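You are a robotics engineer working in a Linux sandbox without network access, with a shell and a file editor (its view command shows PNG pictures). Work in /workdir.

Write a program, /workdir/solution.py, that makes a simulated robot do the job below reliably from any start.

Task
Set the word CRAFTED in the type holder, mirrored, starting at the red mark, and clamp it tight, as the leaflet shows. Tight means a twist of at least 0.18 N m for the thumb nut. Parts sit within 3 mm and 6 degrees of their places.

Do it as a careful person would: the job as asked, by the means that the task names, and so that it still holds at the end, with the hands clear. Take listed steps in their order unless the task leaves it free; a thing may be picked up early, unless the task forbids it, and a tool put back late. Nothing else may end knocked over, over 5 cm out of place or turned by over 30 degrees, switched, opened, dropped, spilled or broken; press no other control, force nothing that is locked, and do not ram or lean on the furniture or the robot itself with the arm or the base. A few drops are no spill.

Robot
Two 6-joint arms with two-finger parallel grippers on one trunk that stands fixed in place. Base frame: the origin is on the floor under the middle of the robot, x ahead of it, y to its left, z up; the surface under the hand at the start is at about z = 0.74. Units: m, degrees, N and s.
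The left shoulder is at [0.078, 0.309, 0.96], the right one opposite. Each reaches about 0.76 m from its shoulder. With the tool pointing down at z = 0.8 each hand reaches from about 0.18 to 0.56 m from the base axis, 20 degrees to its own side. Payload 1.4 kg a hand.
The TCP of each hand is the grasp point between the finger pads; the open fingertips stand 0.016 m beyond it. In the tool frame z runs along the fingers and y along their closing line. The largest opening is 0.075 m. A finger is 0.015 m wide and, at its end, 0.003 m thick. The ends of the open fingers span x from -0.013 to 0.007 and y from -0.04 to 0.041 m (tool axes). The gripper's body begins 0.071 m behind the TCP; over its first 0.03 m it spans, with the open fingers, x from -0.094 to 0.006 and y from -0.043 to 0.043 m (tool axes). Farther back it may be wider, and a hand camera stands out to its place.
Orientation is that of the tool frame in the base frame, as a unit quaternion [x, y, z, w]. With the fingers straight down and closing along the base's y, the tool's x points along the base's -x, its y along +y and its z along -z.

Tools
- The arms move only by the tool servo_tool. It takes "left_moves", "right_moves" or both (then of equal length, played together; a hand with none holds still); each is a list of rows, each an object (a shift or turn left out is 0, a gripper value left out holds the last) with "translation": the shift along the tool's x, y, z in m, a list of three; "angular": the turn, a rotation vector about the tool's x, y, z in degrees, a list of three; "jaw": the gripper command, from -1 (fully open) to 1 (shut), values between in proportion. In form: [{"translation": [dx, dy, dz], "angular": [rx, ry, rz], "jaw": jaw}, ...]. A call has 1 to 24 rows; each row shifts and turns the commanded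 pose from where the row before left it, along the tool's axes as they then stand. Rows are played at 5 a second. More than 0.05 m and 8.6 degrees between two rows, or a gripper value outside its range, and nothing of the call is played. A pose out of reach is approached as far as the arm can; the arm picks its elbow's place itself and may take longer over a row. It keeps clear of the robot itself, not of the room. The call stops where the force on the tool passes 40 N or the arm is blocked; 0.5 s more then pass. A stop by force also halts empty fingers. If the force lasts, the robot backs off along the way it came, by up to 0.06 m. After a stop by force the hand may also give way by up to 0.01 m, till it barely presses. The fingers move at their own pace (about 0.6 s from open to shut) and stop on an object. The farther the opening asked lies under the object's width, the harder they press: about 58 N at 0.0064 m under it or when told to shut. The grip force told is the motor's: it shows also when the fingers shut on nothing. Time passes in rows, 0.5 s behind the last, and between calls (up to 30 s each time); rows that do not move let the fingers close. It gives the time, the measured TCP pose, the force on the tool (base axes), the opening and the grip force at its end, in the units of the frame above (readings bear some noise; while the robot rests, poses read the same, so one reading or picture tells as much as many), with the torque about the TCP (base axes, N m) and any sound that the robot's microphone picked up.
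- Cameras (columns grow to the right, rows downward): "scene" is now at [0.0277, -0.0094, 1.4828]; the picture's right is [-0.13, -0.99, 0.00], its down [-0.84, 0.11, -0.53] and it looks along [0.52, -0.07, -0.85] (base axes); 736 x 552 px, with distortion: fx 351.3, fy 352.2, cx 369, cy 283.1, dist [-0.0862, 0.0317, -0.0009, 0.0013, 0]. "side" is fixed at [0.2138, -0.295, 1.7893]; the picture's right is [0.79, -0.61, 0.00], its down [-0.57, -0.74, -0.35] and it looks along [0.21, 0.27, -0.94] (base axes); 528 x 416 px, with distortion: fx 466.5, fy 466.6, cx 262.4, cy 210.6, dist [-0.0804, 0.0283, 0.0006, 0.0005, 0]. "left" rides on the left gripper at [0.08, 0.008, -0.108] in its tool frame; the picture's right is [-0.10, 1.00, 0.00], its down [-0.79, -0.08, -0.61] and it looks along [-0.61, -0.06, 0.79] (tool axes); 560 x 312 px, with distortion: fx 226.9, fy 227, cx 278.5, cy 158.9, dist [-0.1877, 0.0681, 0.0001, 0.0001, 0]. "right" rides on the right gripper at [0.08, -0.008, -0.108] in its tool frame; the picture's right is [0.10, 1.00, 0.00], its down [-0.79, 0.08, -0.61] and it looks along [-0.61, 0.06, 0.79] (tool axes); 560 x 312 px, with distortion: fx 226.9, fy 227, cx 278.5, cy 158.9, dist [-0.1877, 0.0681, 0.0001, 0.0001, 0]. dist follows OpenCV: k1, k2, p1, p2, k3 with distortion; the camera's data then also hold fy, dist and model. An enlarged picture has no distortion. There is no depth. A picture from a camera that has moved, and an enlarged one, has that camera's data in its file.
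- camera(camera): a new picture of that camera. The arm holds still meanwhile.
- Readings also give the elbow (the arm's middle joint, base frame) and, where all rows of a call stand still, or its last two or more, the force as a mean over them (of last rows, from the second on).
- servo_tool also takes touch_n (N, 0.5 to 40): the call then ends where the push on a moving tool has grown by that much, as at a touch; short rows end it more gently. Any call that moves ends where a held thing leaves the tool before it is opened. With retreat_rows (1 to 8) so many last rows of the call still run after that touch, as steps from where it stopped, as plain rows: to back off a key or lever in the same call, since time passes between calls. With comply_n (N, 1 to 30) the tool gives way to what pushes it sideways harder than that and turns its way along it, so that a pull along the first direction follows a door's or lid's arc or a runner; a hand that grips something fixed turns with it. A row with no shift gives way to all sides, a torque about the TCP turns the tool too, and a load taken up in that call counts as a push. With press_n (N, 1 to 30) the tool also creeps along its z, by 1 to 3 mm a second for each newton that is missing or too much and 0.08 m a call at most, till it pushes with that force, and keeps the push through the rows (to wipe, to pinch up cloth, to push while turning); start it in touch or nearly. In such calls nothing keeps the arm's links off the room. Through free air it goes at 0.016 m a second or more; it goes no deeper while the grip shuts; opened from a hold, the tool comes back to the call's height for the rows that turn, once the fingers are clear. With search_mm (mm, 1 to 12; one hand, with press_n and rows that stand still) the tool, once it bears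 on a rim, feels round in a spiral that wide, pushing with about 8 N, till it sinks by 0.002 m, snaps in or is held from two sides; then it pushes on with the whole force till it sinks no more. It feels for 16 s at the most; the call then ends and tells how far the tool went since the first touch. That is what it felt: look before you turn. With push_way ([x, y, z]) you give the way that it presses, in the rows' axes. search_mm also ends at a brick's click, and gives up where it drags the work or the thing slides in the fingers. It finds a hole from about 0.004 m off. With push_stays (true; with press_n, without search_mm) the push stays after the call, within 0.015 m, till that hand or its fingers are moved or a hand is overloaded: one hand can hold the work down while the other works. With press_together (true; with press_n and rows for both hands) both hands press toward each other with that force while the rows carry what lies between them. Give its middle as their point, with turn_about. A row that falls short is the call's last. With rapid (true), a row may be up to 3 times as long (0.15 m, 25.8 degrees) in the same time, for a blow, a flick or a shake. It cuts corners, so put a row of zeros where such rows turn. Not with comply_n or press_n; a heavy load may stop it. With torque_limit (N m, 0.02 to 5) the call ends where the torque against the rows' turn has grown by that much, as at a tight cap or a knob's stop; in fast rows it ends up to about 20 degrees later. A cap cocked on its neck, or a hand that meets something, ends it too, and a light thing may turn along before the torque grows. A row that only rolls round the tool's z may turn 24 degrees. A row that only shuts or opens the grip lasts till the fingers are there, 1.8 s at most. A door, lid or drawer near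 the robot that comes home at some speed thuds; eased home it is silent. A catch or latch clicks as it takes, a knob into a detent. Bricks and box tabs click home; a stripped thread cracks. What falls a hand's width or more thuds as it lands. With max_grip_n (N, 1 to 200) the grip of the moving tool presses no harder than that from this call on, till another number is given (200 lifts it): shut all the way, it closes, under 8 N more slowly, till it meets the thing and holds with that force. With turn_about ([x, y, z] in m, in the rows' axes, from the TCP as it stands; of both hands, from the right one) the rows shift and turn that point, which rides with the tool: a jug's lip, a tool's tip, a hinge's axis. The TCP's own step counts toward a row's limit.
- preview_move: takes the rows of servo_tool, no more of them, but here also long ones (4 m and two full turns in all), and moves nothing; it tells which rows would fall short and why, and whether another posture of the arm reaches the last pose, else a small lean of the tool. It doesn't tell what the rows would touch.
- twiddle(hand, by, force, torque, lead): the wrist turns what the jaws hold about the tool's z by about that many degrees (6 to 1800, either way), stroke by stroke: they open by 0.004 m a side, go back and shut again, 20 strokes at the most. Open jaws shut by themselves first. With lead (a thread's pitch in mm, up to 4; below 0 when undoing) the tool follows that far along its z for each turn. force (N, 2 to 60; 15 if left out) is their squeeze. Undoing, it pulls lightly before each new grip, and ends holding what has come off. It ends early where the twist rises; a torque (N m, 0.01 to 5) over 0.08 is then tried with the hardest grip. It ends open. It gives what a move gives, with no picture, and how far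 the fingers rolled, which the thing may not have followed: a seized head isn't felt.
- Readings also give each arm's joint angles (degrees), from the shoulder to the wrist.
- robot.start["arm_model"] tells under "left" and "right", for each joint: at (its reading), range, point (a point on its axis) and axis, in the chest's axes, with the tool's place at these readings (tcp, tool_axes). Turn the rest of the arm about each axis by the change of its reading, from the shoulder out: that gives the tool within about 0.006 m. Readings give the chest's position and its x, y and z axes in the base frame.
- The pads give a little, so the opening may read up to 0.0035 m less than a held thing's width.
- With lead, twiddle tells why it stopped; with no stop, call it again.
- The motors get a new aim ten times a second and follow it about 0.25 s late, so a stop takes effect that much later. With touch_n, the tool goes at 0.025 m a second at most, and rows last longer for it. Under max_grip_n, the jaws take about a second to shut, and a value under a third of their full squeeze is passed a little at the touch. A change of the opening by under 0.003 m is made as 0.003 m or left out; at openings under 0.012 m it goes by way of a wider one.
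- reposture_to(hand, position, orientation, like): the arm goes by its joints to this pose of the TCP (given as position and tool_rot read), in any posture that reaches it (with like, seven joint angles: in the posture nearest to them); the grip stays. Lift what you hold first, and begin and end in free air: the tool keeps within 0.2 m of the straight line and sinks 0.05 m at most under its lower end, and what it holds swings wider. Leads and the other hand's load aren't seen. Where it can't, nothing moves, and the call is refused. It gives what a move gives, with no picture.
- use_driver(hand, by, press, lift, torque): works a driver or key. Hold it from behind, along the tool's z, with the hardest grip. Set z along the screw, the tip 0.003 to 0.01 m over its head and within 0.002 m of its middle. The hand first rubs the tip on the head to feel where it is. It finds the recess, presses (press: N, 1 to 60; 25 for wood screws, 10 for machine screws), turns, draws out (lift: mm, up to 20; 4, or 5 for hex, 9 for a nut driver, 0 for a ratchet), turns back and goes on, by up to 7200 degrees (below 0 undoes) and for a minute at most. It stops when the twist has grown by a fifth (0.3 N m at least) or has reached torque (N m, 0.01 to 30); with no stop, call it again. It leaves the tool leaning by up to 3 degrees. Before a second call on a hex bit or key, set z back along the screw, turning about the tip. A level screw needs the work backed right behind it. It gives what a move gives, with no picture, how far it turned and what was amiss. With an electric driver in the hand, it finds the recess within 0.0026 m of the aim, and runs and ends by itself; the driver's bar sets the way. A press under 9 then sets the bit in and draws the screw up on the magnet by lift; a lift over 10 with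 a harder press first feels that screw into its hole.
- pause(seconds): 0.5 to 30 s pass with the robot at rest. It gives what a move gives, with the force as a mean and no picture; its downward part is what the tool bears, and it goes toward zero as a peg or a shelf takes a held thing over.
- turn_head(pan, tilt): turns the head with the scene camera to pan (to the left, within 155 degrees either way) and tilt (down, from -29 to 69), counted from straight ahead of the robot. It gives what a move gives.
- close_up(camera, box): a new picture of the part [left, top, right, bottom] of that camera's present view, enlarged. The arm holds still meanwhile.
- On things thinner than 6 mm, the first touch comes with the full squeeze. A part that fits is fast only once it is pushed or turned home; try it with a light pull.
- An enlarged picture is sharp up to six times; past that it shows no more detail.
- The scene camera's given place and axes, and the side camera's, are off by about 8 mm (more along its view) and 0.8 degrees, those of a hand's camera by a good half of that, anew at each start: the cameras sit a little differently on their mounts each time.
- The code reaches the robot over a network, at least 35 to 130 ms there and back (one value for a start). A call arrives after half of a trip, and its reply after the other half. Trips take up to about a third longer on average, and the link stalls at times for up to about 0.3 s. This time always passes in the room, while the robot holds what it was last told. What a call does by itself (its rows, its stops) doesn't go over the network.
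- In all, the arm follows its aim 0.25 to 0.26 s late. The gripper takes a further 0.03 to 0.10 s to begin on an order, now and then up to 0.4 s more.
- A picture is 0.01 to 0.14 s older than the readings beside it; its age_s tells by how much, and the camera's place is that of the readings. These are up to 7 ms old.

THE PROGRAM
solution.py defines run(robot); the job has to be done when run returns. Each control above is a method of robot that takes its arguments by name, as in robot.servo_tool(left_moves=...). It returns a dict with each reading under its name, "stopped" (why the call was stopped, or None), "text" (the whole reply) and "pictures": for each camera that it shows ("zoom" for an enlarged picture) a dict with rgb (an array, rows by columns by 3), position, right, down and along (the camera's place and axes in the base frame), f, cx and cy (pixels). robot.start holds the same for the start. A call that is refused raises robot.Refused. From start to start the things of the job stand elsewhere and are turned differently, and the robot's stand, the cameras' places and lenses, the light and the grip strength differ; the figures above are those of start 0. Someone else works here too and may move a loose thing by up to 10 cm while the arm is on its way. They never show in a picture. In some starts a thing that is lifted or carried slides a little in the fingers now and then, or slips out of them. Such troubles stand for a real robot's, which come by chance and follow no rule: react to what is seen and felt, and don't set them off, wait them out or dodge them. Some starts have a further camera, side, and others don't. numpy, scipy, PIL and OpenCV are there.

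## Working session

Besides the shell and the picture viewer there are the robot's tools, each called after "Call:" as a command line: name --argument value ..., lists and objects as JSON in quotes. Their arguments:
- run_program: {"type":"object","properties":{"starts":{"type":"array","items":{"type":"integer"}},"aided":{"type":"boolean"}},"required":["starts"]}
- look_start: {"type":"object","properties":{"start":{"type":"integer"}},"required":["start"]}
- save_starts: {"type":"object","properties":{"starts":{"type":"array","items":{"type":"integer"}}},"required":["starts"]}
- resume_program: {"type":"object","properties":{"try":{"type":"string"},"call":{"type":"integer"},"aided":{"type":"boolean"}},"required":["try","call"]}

Start 0 reads:
t: 0.0
left_position: [0.2742, 0.4401, 0.9586]
left_tool_rot: [-0.008, 1.0, -0.001, -0.02]
left_ft_force: [0.0, 0.7, -0.2]
left_torque: [0.01, 0.0, 0.01]
left_gripper_width: 0.075
left_gripper_force: 0.0
left_joint angles: [-28.1, 7.0, 0.0, 102.5, 72.6, 91.0, -27.1]
left_elbow: [0.1062, 0.324, 1.222]
right_position: [0.3313, -0.2163, 0.9607]
right_tool_rot: [-0.003, 1.0, 0.008, 0.006]
right_ft_force: [0.0, 0.0, 0.5]
right_torque: [0.01, -0.02, -0.01]
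right_gripper_width: 0.075
right_gripper_force: 0.0
right_joint angles: [14.5, 11.1, 0.0, 96.6, 71.4, 89.3, 14.2]
right_elbow: [0.1291, -0.2819, 1.219]
chest position: [0.0, -0.0001, 0.96]
chest axes: [[1.0, 0.0, 0.0], [0.0, 1.0, 0.0], [0.0, 0.0, 1.0]]
head pan, tilt: [-7.3, 58.2]
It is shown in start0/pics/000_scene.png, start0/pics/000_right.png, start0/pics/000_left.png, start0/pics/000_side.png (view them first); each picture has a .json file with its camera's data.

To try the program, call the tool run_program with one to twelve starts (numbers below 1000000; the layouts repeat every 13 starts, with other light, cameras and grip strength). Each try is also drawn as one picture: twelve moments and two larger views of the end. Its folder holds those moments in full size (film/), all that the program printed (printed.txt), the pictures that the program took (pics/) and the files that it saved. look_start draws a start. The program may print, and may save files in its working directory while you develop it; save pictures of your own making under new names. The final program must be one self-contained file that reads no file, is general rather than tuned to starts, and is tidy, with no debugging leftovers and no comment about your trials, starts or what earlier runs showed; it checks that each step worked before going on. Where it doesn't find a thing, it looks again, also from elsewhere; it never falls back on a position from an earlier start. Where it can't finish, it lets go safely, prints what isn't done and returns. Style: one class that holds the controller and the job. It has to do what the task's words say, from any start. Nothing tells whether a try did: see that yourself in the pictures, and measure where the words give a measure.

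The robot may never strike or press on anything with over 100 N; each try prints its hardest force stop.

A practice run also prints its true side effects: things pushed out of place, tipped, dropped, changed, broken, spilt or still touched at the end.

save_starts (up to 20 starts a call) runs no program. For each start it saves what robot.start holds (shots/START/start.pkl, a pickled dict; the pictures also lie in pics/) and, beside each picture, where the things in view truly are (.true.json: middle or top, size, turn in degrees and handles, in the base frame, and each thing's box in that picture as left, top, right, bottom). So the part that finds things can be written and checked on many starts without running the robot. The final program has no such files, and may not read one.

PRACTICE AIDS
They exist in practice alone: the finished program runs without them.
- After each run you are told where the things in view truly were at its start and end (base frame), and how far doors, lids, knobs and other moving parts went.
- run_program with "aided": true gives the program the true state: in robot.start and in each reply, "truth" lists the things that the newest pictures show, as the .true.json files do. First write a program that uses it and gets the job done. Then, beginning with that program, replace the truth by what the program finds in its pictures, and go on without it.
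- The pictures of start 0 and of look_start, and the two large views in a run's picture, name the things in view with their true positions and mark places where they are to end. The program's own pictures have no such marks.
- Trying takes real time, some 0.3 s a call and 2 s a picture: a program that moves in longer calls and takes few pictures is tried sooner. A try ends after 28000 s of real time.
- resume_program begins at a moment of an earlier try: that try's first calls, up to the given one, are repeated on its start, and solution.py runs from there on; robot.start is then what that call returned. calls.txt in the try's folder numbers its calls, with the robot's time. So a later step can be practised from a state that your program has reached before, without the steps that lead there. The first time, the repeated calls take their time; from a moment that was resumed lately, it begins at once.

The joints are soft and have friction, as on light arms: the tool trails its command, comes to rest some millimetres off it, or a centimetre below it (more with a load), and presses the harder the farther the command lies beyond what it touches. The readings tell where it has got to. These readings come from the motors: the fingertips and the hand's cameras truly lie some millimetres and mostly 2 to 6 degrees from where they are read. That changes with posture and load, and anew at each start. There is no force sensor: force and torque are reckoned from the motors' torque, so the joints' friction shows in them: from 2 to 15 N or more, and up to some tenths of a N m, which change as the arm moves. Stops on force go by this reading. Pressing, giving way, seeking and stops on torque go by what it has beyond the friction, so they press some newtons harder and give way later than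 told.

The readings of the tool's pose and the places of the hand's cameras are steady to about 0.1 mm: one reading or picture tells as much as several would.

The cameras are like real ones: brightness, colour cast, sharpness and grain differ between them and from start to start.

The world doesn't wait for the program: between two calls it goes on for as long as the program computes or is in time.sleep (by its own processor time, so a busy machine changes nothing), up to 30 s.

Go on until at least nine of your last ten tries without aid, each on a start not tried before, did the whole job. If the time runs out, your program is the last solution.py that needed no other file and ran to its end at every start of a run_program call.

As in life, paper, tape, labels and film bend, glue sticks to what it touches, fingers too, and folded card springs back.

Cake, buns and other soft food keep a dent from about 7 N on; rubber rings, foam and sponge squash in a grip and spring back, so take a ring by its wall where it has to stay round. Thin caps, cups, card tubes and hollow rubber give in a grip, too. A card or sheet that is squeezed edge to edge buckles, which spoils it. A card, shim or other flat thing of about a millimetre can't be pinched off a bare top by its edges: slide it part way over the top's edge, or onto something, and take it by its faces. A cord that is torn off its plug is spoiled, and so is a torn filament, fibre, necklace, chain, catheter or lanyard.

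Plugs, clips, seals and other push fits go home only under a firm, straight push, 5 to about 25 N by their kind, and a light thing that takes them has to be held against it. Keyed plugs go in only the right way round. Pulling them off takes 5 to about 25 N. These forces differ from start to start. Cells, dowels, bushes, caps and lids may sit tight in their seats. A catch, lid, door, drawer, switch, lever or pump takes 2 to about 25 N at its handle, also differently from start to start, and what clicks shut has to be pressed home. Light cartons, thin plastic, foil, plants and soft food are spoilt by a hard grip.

```bash
cd /workdir; ls -laR . | head -100; nproc; free -g; python3 -c "import cv2, numpy, scipy; print(cv2.__version__, numpy.__version__, scipy.__version__)"
```

```text
.:
total 16
drwxr-xr-x  4 agent agent 4096 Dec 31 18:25 .
drwxr-xr-x 22 root  root  4096 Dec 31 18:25 ..
drwxr-xr-x  2 agent agent 4096 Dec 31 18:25 pics
drwxr-xr-x  3 agent agent 4096 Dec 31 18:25 start0

./pics:
total 8
drwxr-xr-x 2 agent agent 4096 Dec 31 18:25 .
drwxr-xr-x 4 agent agent 4096 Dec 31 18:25 ..

./start0:
total 12
drwxr-xr-x 3 agent agent 4096 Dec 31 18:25 .
drwxr-xr-x 4 agent agent 4096 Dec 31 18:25 ..
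drwxr-xr-x 2 agent agent 4096 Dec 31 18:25 pics

./start0/pics:
total 1336
drwxr-xr-x 2 agent agent   4096 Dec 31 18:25 .
drwxr-xr-x 3 agent agent   4096 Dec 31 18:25 ..
-rw-r--r-- 1 agent agent    276 Jan  1  1970 000_left.json
-rw-r--r-- 1 agent agent 218222 Jan  1  1970 000_left.png
-rw-r--r-- 1 agent agent    275 Jan  1  1970 000_right.json
-rw-r--r-- 1 agent agent 241495 Jan  1  1970 000_right.png
-rw-r--r-- 1 agent agent    278 Jan  1  1970 000_scene.json
-rw-r--r-- 1 agent agent 518179 Jan  1  1970 000_scene.png
-rw-r--r-- 1 agent agent    275 Jan  1  1970 000_side.json
-rw-r--r-- 1 agent agent 356889 Jan  1  1970 000_side.png
2
               total        used        free      shared  buff/cache   available
Mem:               3           0           3           0           0           3
Swap:              0           0           0
4.12.0 2.3.5 1.16.1
```

View /workdir/start0/pics/000_scene.png

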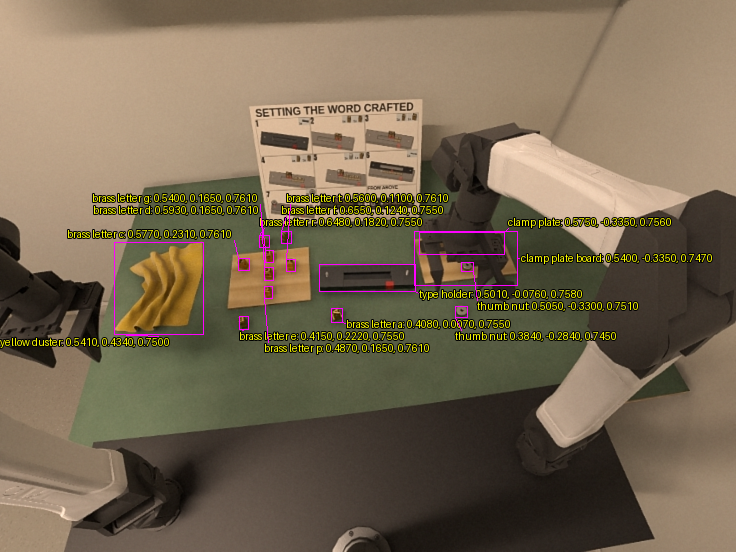

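View /workdir/start0/pics/000_right.png

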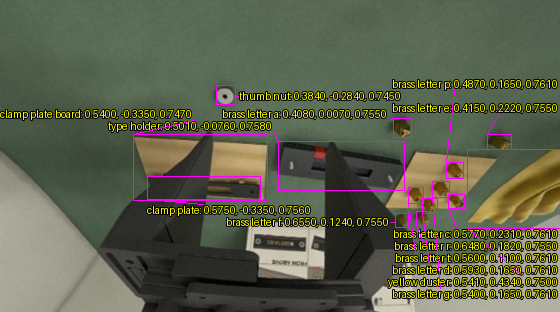

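View /workdir/start0/pics/000_left.png

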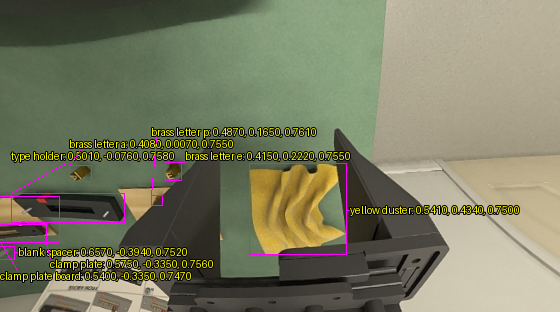

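View /workdir/start0/pics/000_side.png

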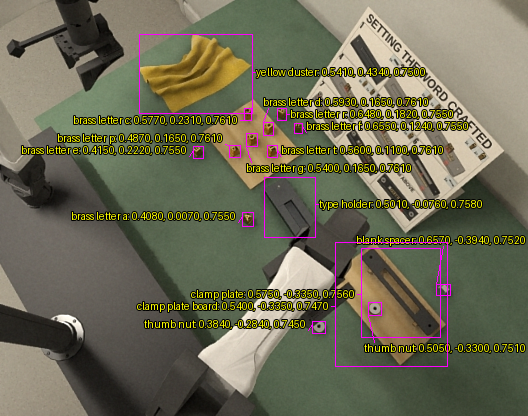

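Call:
save_starts --starts '[0,1,2,3,4,5,6,7,8,9,10,11,12]'

```text
shots/0: start.pkl, pics/000_scene.true.json, pics/000_right.true.json, pics/000_left.true.json, pics/000_side.true.json
shots/1: start.pkl, pics/000_scene.true.json, pics/000_right.true.json, pics/000_left.true.json, pics/000_side.true.json
shots/2: start.pkl, pics/000_scene.true.json, pics/000_right.true.json, pics/000_left.true.json, pics/000_side.true.json
shots/3: start.pkl, pics/000_scene.true.json, pics/000_right.true.json, pics/000_left.true.json, pics/000_side.true.json
shots/4: start.pkl, pics/000_scene.true.json, pics/000_right.true.json, pics/000_left.true.json, pics/000_side.true.json
shots/5: start.pkl, pics/000_scene.true.json, pics/000_right.true.json, pics/000_left.true.json, pics/000_side.true.json
shots/6: start.pkl, pics/000_scene.true.json, pics/000_right.true.json, pics/000_left.true.json, pics/000_side.true.json
shots/7: start.pkl, pics/000_scene.true.json, pics/000_right.true.json, pics/000_left.true.json, pics/000_side.true.json
shots/8: start.pkl, pics/000_scene.true.json, pics/000_right.true.json, pics/000_left.true.json, pics/000_side.true.json
shots/9: start.pkl, pics/000_scene.true.json, pics/000_right.true.json, pics/000_left.true.json, pics/000_side.true.json
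shots/10: start.pkl, pics/000_scene.true.json, pics/000_right.true.json, pics/000_left.true.json, pics/000_side.true.json
shots/11: start.pkl, pics/000_scene.true.json, pics/000_right.true.json, pics/000_left.true.json, pics/000_side.true.json
shots/12: start.pkl, pics/000_scene.true.json, pics/000_right.true.json, pics/000_left.true.json, pics/000_side.true.json
```

```bash
cd /workdir; cat start0/pics/*.json; ls -R shots | head -50
```

```text
{"position": [0.1984, 0.4479, 1.0693], "right": [0.0814, 0.9966, -0.0073], "down": [0.8122, -0.0621, 0.58], "along": [0.5776, -0.0532, -0.8145], "f": 226.9, "cx": 278.5, "cy": 158.9, "fy": 227.0, "dist": [-0.1877, 0.0681, 0.0001, 0.0001, 0], "model": "radial", "age_s": 0.084}{"position": [0.2507, -0.2261, 1.067], "right": [-0.1041, 0.9945, 0.0138], "down": [0.7794, 0.073, 0.6223], "along": [0.6179, 0.0755, -0.7826], "f": 226.9, "cx": 278.5, "cy": 158.9, "fy": 227.0, "dist": [-0.1877, 0.0681, 0.0001, 0.0001, 0], "model": "radial", "age_s": 0.078}{"position": [0.0277, -0.0094, 1.4828], "right": [-0.1274, -0.9919, 0.0], "down": [-0.8427, 0.1082, -0.5273], "along": [0.523, -0.0672, -0.8497], "f": 351.3, "cx": 369.0, "cy": 283.1, "fy": 352.2, "dist": [-0.0862, 0.0317, -0.0009, 0.0013, 0], "model": "radial", "age_s": 0.086}{"position": [0.2138, -0.295, 1.7893], "right": [0.7909, -0.612, 0.0], "down": [-0.5739, -0.7417, -0.3471], "along": [0.2124, 0.2745, -0.9378], "f": 466.5, "cx": 262.4, "cy": 210.6, "fy": 466.6, "dist": [-0.0804, 0.0283, 0.0006, 0.0005, 0], "model": "radial", "age_s": 0.093}shots:
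0
1
10
11
12
2
3
4
5
6
7
8
9

shots/0:
pics
start.pkl

shots/0/pics:
000_left.json
000_left.png
000_left.true.json
000_right.json
000_right.png
000_right.true.json
000_scene.json
000_scene.png
000_scene.true.json
000_side.json
000_side.png
000_side.true.json

shots/1:
pics
start.pkl

shots/1/pics:
000_left.json
000_left.png
000_left.true.json
000_right.json
000_right.png
000_right.true.json
000_scene.json
000_scene.png
000_scene.true.json
000_side.json
000_side.png
000_side.true.json
```

```bash
cd /workdir; cat shots/0/pics/000_scene.true.json; echo; cat shots/0/pics/000_side.true.json; echo; python3 -c "
import pickle
d=pickle.load(open('shots/0/start.pkl','rb'))
for k,v in d.items():
    if k=='pictures':
        for c,p in v.items(): print(c,{kk:(vv if kk!='rgb' else vv.shape) for kk,vv in p.items()})
    else: print(k,repr(v))
"
```

```text
{"time_s": 0.0, "things": [{"name": "type holder", "centre": [0.501, -0.076, 0.758], "size": [0.23, 0.062, 0.036], "yaw": -95.0, "tilt": 0, "foot_top_z": [0.74, 0.776], "box": [319, 264, 415, 291]}, {"name": "brass letter c", "centre": [0.577, 0.231, 0.761], "size": [0.015, 0.02, 0.03], "yaw": -21.0, "tilt": 0, "foot_top_z": [0.746, 0.776], "box": [238, 258, 249, 270]}, {"name": "brass letter r", "centre": [0.648, 0.182, 0.755], "size": [0.015, 0.02, 0.03], "yaw": -161.0, "tilt": 0, "foot_top_z": [0.74, 0.77], "box": [259, 235, 269, 247]}, {"name": "brass letter a", "centre": [0.408, 0.007, 0.755], "size": [0.017, 0.02, 0.03], "yaw": 15.0, "tilt": 0, "foot_top_z": [0.74, 0.77], "box": [331, 308, 342, 322]}, {"name": "brass letter f", "centre": [0.655, 0.124, 0.755], "size": [0.012, 0.02, 0.03], "yaw": 46.0, "tilt": 0, "foot_top_z": [0.74, 0.77], "box": [281, 231, 291, 243]}, {"name": "brass letter t", "centre": [0.56, 0.11, 0.761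], "size": [0.014, 0.02, 0.03], "yaw": 84.0, "tilt": 0, "foot_top_z": [0.746, 0.776], "box": [286, 259, 295, 271]}, {"name": "brass letter e", "centre": [0.415, 0.222, 0.755], "size": [0.013, 0.02, 0.03], "yaw": -82.0, "tilt": 0, "foot_top_z": [0.74, 0.77], "box": [239, 316, 248, 329]}, {"name": "brass letter d", "centre": [0.593, 0.165, 0.761], "size": [0.016, 0.02, 0.03], "yaw": -85.0, "tilt": 0, "foot_top_z": [0.746, 0.776], "box": [265, 250, 273, 262]}, {"name": "blank spacer", "centre": [0.657, -0.394, 0.752], "size": [0.012, 0.02, 0.025], "yaw": -180.0, "tilt": 0, "foot_top_z": [0.74, 0.765]}, {"name": "clamp plate", "centre": [0.575, -0.335, 0.756], "size": [0.224, 0.038, 0.004], "yaw": -90.0, "tilt": 0, "foot_top_z": [0.754, 0.758], "box": [419, 232, 504, 254]}, {"name": "thumb nut", "centre": [0.505, -0.33, 0.751], "size": [0.026, 0.026, 0.011], "yaw": 90.0, "tilt": 0, "foot_top_z": [0.746, 0.757], "box": [461, 262, 473, 271]}, {"name": "thumb nut", "centre": [0.384, -0.284, 0.745], "size": [0.026, 0.026, 0.011], "yaw": -113.0, "tilt": 0, "foot_top_z": [0.74, 0.751], "box": [455, 306, 467, 317]}, {"name": "clamp plate board", "centre": [0.54, -0.335, 0.747], "size": [0.24, 0.14, 0.014], "yaw": -90.0, "tilt": 0, "foot_top_z": [0.74, 0.754], "box": [414, 231, 517, 285]}, {"name": "yellow duster", "centre": [0.541, 0.434, 0.75], "corners": [[0.438, 0.536, 0.743], [0.431, 0.359, 0.741], [0.682, 0.357, 0.741], [0.617, 0.542, 0.741]], "top_z": 0.77, "own_corners": [[0.682, 0.357, 0.741], [0.617, 0.542, 0.741], [0.438, 0.536, 0.743], [0.431, 0.359, 0.741]], "lies_open": 0.58, "box": [114, 242, 203, 334]}, {"name": "brass letter p", "centre": [0.487, 0.165, 0.761], "size": [0.013, 0.02, 0.03], "yaw": 88.0, "tilt": 0, "foot_top_z": [0.746, 0.776], "box": [264, 286, 272,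 298]}, {"name": "brass letter g", "centre": [0.54, 0.165, 0.761], "size": [0.016, 0.02, 0.03], "yaw": -95.0, "tilt": 0, "foot_top_z": [0.746, 0.776], "box": [264, 267, 273, 280]}]}
{"time_s": 0.0, "things": [{"name": "type holder", "centre": [0.501, -0.076, 0.758], "size": [0.23, 0.062, 0.036], "yaw": -95.0, "tilt": 0, "foot_top_z": [0.74, 0.776], "box": [264, 177, 315, 237]}, {"name": "brass letter c", "centre": [0.577, 0.231, 0.761], "size": [0.015, 0.02, 0.03], "yaw": -21.0, "tilt": 0, "foot_top_z": [0.746, 0.776], "box": [244, 108, 251, 120]}, {"name": "brass letter r", "centre": [0.648, 0.182, 0.755], "size": [0.015, 0.02, 0.03], "yaw": -161.0, "tilt": 0, "foot_top_z": [0.74, 0.77], "box": [277, 108, 286, 120]}, {"name": "brass letter a", "centre": [0.408, 0.007, 0.755], "size": [0.017, 0.02, 0.03], "yaw": 15.0, "tilt": 0, "foot_top_z": [0.74, 0.77], "box": [242, 212, 253, 226]}, {"name": "brass letter f", "centre": [0.655, 0.124, 0.755], "size": [0.012, 0.02, 0.03], "yaw": 46.0, "tilt": 0, "foot_top_z": [0.74, 0.77], "box": [294, 123, 302, 133]}, {"name": "brass letter t", "centre": [0.56, 0.11, 0.761], "size": [0.014, 0.02, 0.03], "yaw": 84.0, "tilt": 0, "foot_top_z": [0.746, 0.776], "box": [267, 145, 277, 157]}, {"name": "brass letter e", "centre": [0.415, 0.222, 0.755], "size": [0.013, 0.02, 0.03], "yaw": -82.0, "tilt": 0, "foot_top_z": [0.74, 0.77], "box": [193, 146, 203, 158]}, {"name": "brass letter d", "centre": [0.593, 0.165, 0.761], "size": [0.016, 0.02, 0.03], "yaw": -85.0, "tilt": 0, "foot_top_z": [0.746, 0.776], "box": [263, 122, 273, 135]}, {"name": "blank spacer", "centre": [0.657, -0.394, 0.752], "size": [0.012, 0.02, 0.025], "yaw": -180.0, "tilt": 0, "foot_top_z": [0.74, 0.765], "box": [436, 284, 450, 295]}, {"name": "clamp plate", "centre": [0.575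, -0.335, 0.756], "size": [0.224, 0.038, 0.004], "yaw": -90.0, "tilt": 0, "foot_top_z": [0.754, 0.758], "box": [361, 248, 440, 337]}, {"name": "thumb nut", "centre": [0.505, -0.33, 0.751], "size": [0.026, 0.026, 0.011], "yaw": 90.0, "tilt": 0, "foot_top_z": [0.746, 0.757], "box": [368, 302, 381, 315]}, {"name": "thumb nut", "centre": [0.384, -0.284, 0.745], "size": [0.026, 0.026, 0.011], "yaw": -113.0, "tilt": 0, "foot_top_z": [0.74, 0.751], "box": [312, 321, 325, 333]}, {"name": "clamp plate board", "centre": [0.54, -0.335, 0.747], "size": [0.24, 0.14, 0.014], "yaw": -90.0, "tilt": 0, "foot_top_z": [0.74, 0.754], "box": [335, 242, 447, 366]}, {"name": "yellow duster", "centre": [0.541, 0.434, 0.75], "corners": [[0.438, 0.536, 0.743], [0.431, 0.359, 0.741], [0.682, 0.357, 0.741], [0.617, 0.542, 0.741]], "top_z": 0.77, "own_corners": [[0.682, 0.357, 0.741], [0.617, 0.542, 0.741], [0.438, 0.536, 0.743], [0.431, 0.359, 0.741]], "lies_open": 0.58, "box": [139, 34, 252, 113]}, {"name": "brass letter p", "centre": [0.487, 0.165, 0.761], "size": [0.013, 0.02, 0.03], "yaw": 88.0, "tilt": 0, "foot_top_z": [0.746, 0.776], "box": [229, 145, 240, 157]}, {"name": "brass letter g", "centre": [0.54, 0.165, 0.761], "size": [0.016, 0.02, 0.03], "yaw": -95.0, "tilt": 0, "foot_top_z": [0.746, 0.776], "box": [246, 133, 257, 146]}]}
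stopped None
text 't: 0.0\nleft_position: [0.2742, 0.4401, 0.9586]\nleft_tool_rot: [-0.008, 1.0, -0.001, -0.02]\nleft_ft_force: [0.0, 0.7, -0.2]\nleft_torque: [0.01, 0.0, 0.01]\nleft_gripper_width: 0.075\nleft_gripper_force: 0.0\nleft_joint angles: [-28.1, 7.0, 0.0, 102.5, 72.6, 91.0, -27.1]\nleft_elbow: [0.1062, 0.324, 1.222]\nright_position: [0.3313, -0.2163, 0.9607]\nright_tool_rot: [-0.003, 1.0, 0.008, 0.006]\nright_ft_force: [0.0, 0.0, 0.5]\nright_torque: [0.01, -0.02, -0.01]\nright_gripper_width: 0.075\nright_gripper_force: 0.0\nright_joint angles: [14.5, 11.1, 0.0, 96.6, 71.4, 89.3, 14.2]\nright_elbow: [0.1291, -0.2819, 1.219]\nchest position: [0.0, -0.0001, 0.96]\nchest axes: [[1.0, 0.0, 0.0], [0.0, 1.0, 0.0], [0.0, 0.0, 1.0]]\nhead pan, tilt: [-7.3, 58.2]'
t 0.0
left_position [0.2742, 0.4401, 0.9586]
left_tool_rot [-0.008, 1.0, -0.001, -0.02]
left_ft_force [0.0, 0.7, -0.2]
left_torque [0.01, 0.0, 0.01]
left_gripper_width 0.075
left_gripper_force 0.0
left_joint angles [-28.1, 7.0, 0.0, 102.5, 72.6, 91.0, -27.1]
left_elbow [0.1062, 0.324, 1.222]
right_position [0.3313, -0.2163, 0.9607]
right_tool_rot [-0.003, 1.0, 0.008, 0.006]
right_ft_force [0.0, 0.0, 0.5]
right_torque [0.01, -0.02, -0.01]
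right_gripper_width 0.075
right_gripper_force 0.0
right_joint angles [14.5, 11.1, 0.0, 96.6, 71.4, 89.3, 14.2]
right_elbow [0.1291, -0.2819, 1.219]
chest position [0.0, -0.0001, 0.96]
chest axes [[1.0, 0.0, 0.0], [0.0, 1.0, 0.0], [0.0, 0.0, 1.0]]
head pan, tilt [-7.3, 58.2]
scene {'position': array([ 0.0277, -0.0094,  1.4828]), 'right': array([-0.1274, -0.9919,  0.    ]), 'down': array([-0.8427,  0.1082, -0.5273]), 'along': array([ 0.523 , -0.0672, -0.8497]), 'f': 351.3, 'cx': 369.0, 'cy': 283.1, 'fy': 352.2, 'dist': array([-0.0862,  0.0317, -0.0009,  0.0013,  0.    ]), 'model': 'radial', 'age_s': 0.086, 'rgb': (552, 736, 3)}
right {'position': array([ 0.2507, -0.2261,  1.067 ]), 'right': array([-0.1041,  0.9945,  0.0138]), 'down': array([0.7794, 0.073 , 0.6223]), 'along': array([ 0.6179,  0.0755, -0.7826]), 'f': 226.9, 'cx': 278.5, 'cy': 158.9, 'fy': 227.0, 'dist': array([-1.877e-01,  6.810e-02,  1.000e-04,  1.000e-04,  0.000e+00]), 'model': 'radial', 'age_s': 0.078, 'rgb': (312, 560, 3)}
left {'position': array([0.1984, 0.4479, 1.0693]), 'right': array([ 0.0814,  0.9966, -0.0073]), 'down': array([ 0.8122, -0.0621,  0.58  ]), 'along': array([ 0.5776, -0.0532, -0.8145]), 'f': 226.9, 'cx': 278.5, 'cy': 158.9, 'fy': 227.0, 'dist': array([-1.877e-01,  6.810e-02,  1.000e-04,  1.000e-04,  0.000e+00]), 'model': 'radial', 'age_s': 0.084, 'rgb': (312, 560, 3)}
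side {'position': array([ 0.2138, -0.295 ,  1.7893]), 'right': array([ 0.7909, -0.612 ,  0.    ]), 'down': array([-0.5739, -0.7417, -0.3471]), 'along': array([ 0.2124,  0.2745, -0.9378]), 'f': 466.5, 'cx': 262.4, 'cy': 210.6, 'fy': 466.6, 'dist': array([-0.0804,  0.0283,  0.0006,  0.0005,  0.    ]), 'model': 'radial', 'age_s': 0.093, 'rgb': (416, 528, 3)}
arm_model {'left': {'at': [-28.05, 6.96, 0.0, 102.54, 72.62, 90.95, -27.14], 'range': [[-148.0, 173.0], [-88.0, 118.0], [0.0, 0.0], [2.0, 175.0], [-88.0, 88.0], [2.0, 178.0], [-118.0, 118.0]], 'point': [[0.06, 0.3, -0.0409], [0.0777, 0.3094, 0.0], [0.0777, 0.3094, 0.0], [0.1059, 0.3244, 0.2621], [0.3274, 0.4425, 0.2368], [0.3598, 0.4598, 0.1614], [0.3235, 0.4411, 0.1276]], 'axis': [[0.0, 0.0, -1.0], [-0.4703, 0.8825, 0.0], [0.0, 0.0, 0.0], [-0.4703, 0.8825, 0.0], [-0.4703, 0.8825, 0.0], [0.8819, 0.4699, -0.0371], [0.0405, 0.0027, 0.9992]], 'slides': [False, False, False, False, False, False, False], 'tcp': [0.2743, 0.4401, -0.0015], 'tool_axes': [[-0.9991, -0.0155, 0.0406], [-0.0156, 0.9999, -0.0021], [-0.0405, -0.0027, -0.9992]]}, 'right': {'at': [14.53, 11.13, 0.0, 96.63, 71.37, 89.26, 14.18], 'range': [[-148.0, 173.0], [-88.0, 118.0], [0.0, 0.0], [2.0, 175.0], [-88.0, 88.0], [2.0, 178.0], [-118.0, 118.0]], 'point': [[0.06, -0.3, -0.0409], [0.0794, -0.295, 0.0], [0.0794, -0.295, 0.0], [0.1287, -0.2822, 0.259], [0.3723, -0.219, 0.2415], [0.4116, -0.2089, 0.1681], [0.3738, -0.2182, 0.1322]], 'axis': [[0.0, 0.0, 1.0], [-0.2509, 0.968, 0.0], [0.0, 0.0, 0.0], [-0.2509, 0.968, 0.0], [-0.2509, 0.968, 0.0], [-0.9679, -0.2509, -0.0153], [0.0116, 0.0162, -0.9998]], 'slides': [False, False, False, False, False, False, False], 'tcp': [0.3313, -0.2163, 0.0007], 'tool_axes': [[-0.9999, -0.006, -0.0117], [-0.0062, 0.9999, 0.0162], [0.0116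, 0.0162, -0.9998]]}}
```

```bash
cd /workdir; python3 -c "
from PIL import Image
ims=[Image.open(f'shots/{i}/pics/000_scene.png') for i in range(13)]
W,H=ims[0].size
for k in range(0,13,4):
    m=Image.new('RGB',(W*2,H*2))
    for j,im in enumerate(ims[k:k+4]): m.paste(im,((j%2)*W,(j//2)*H))
    m.save(f'pics/sc{k}.png')
"
```

```text
(no output)
```

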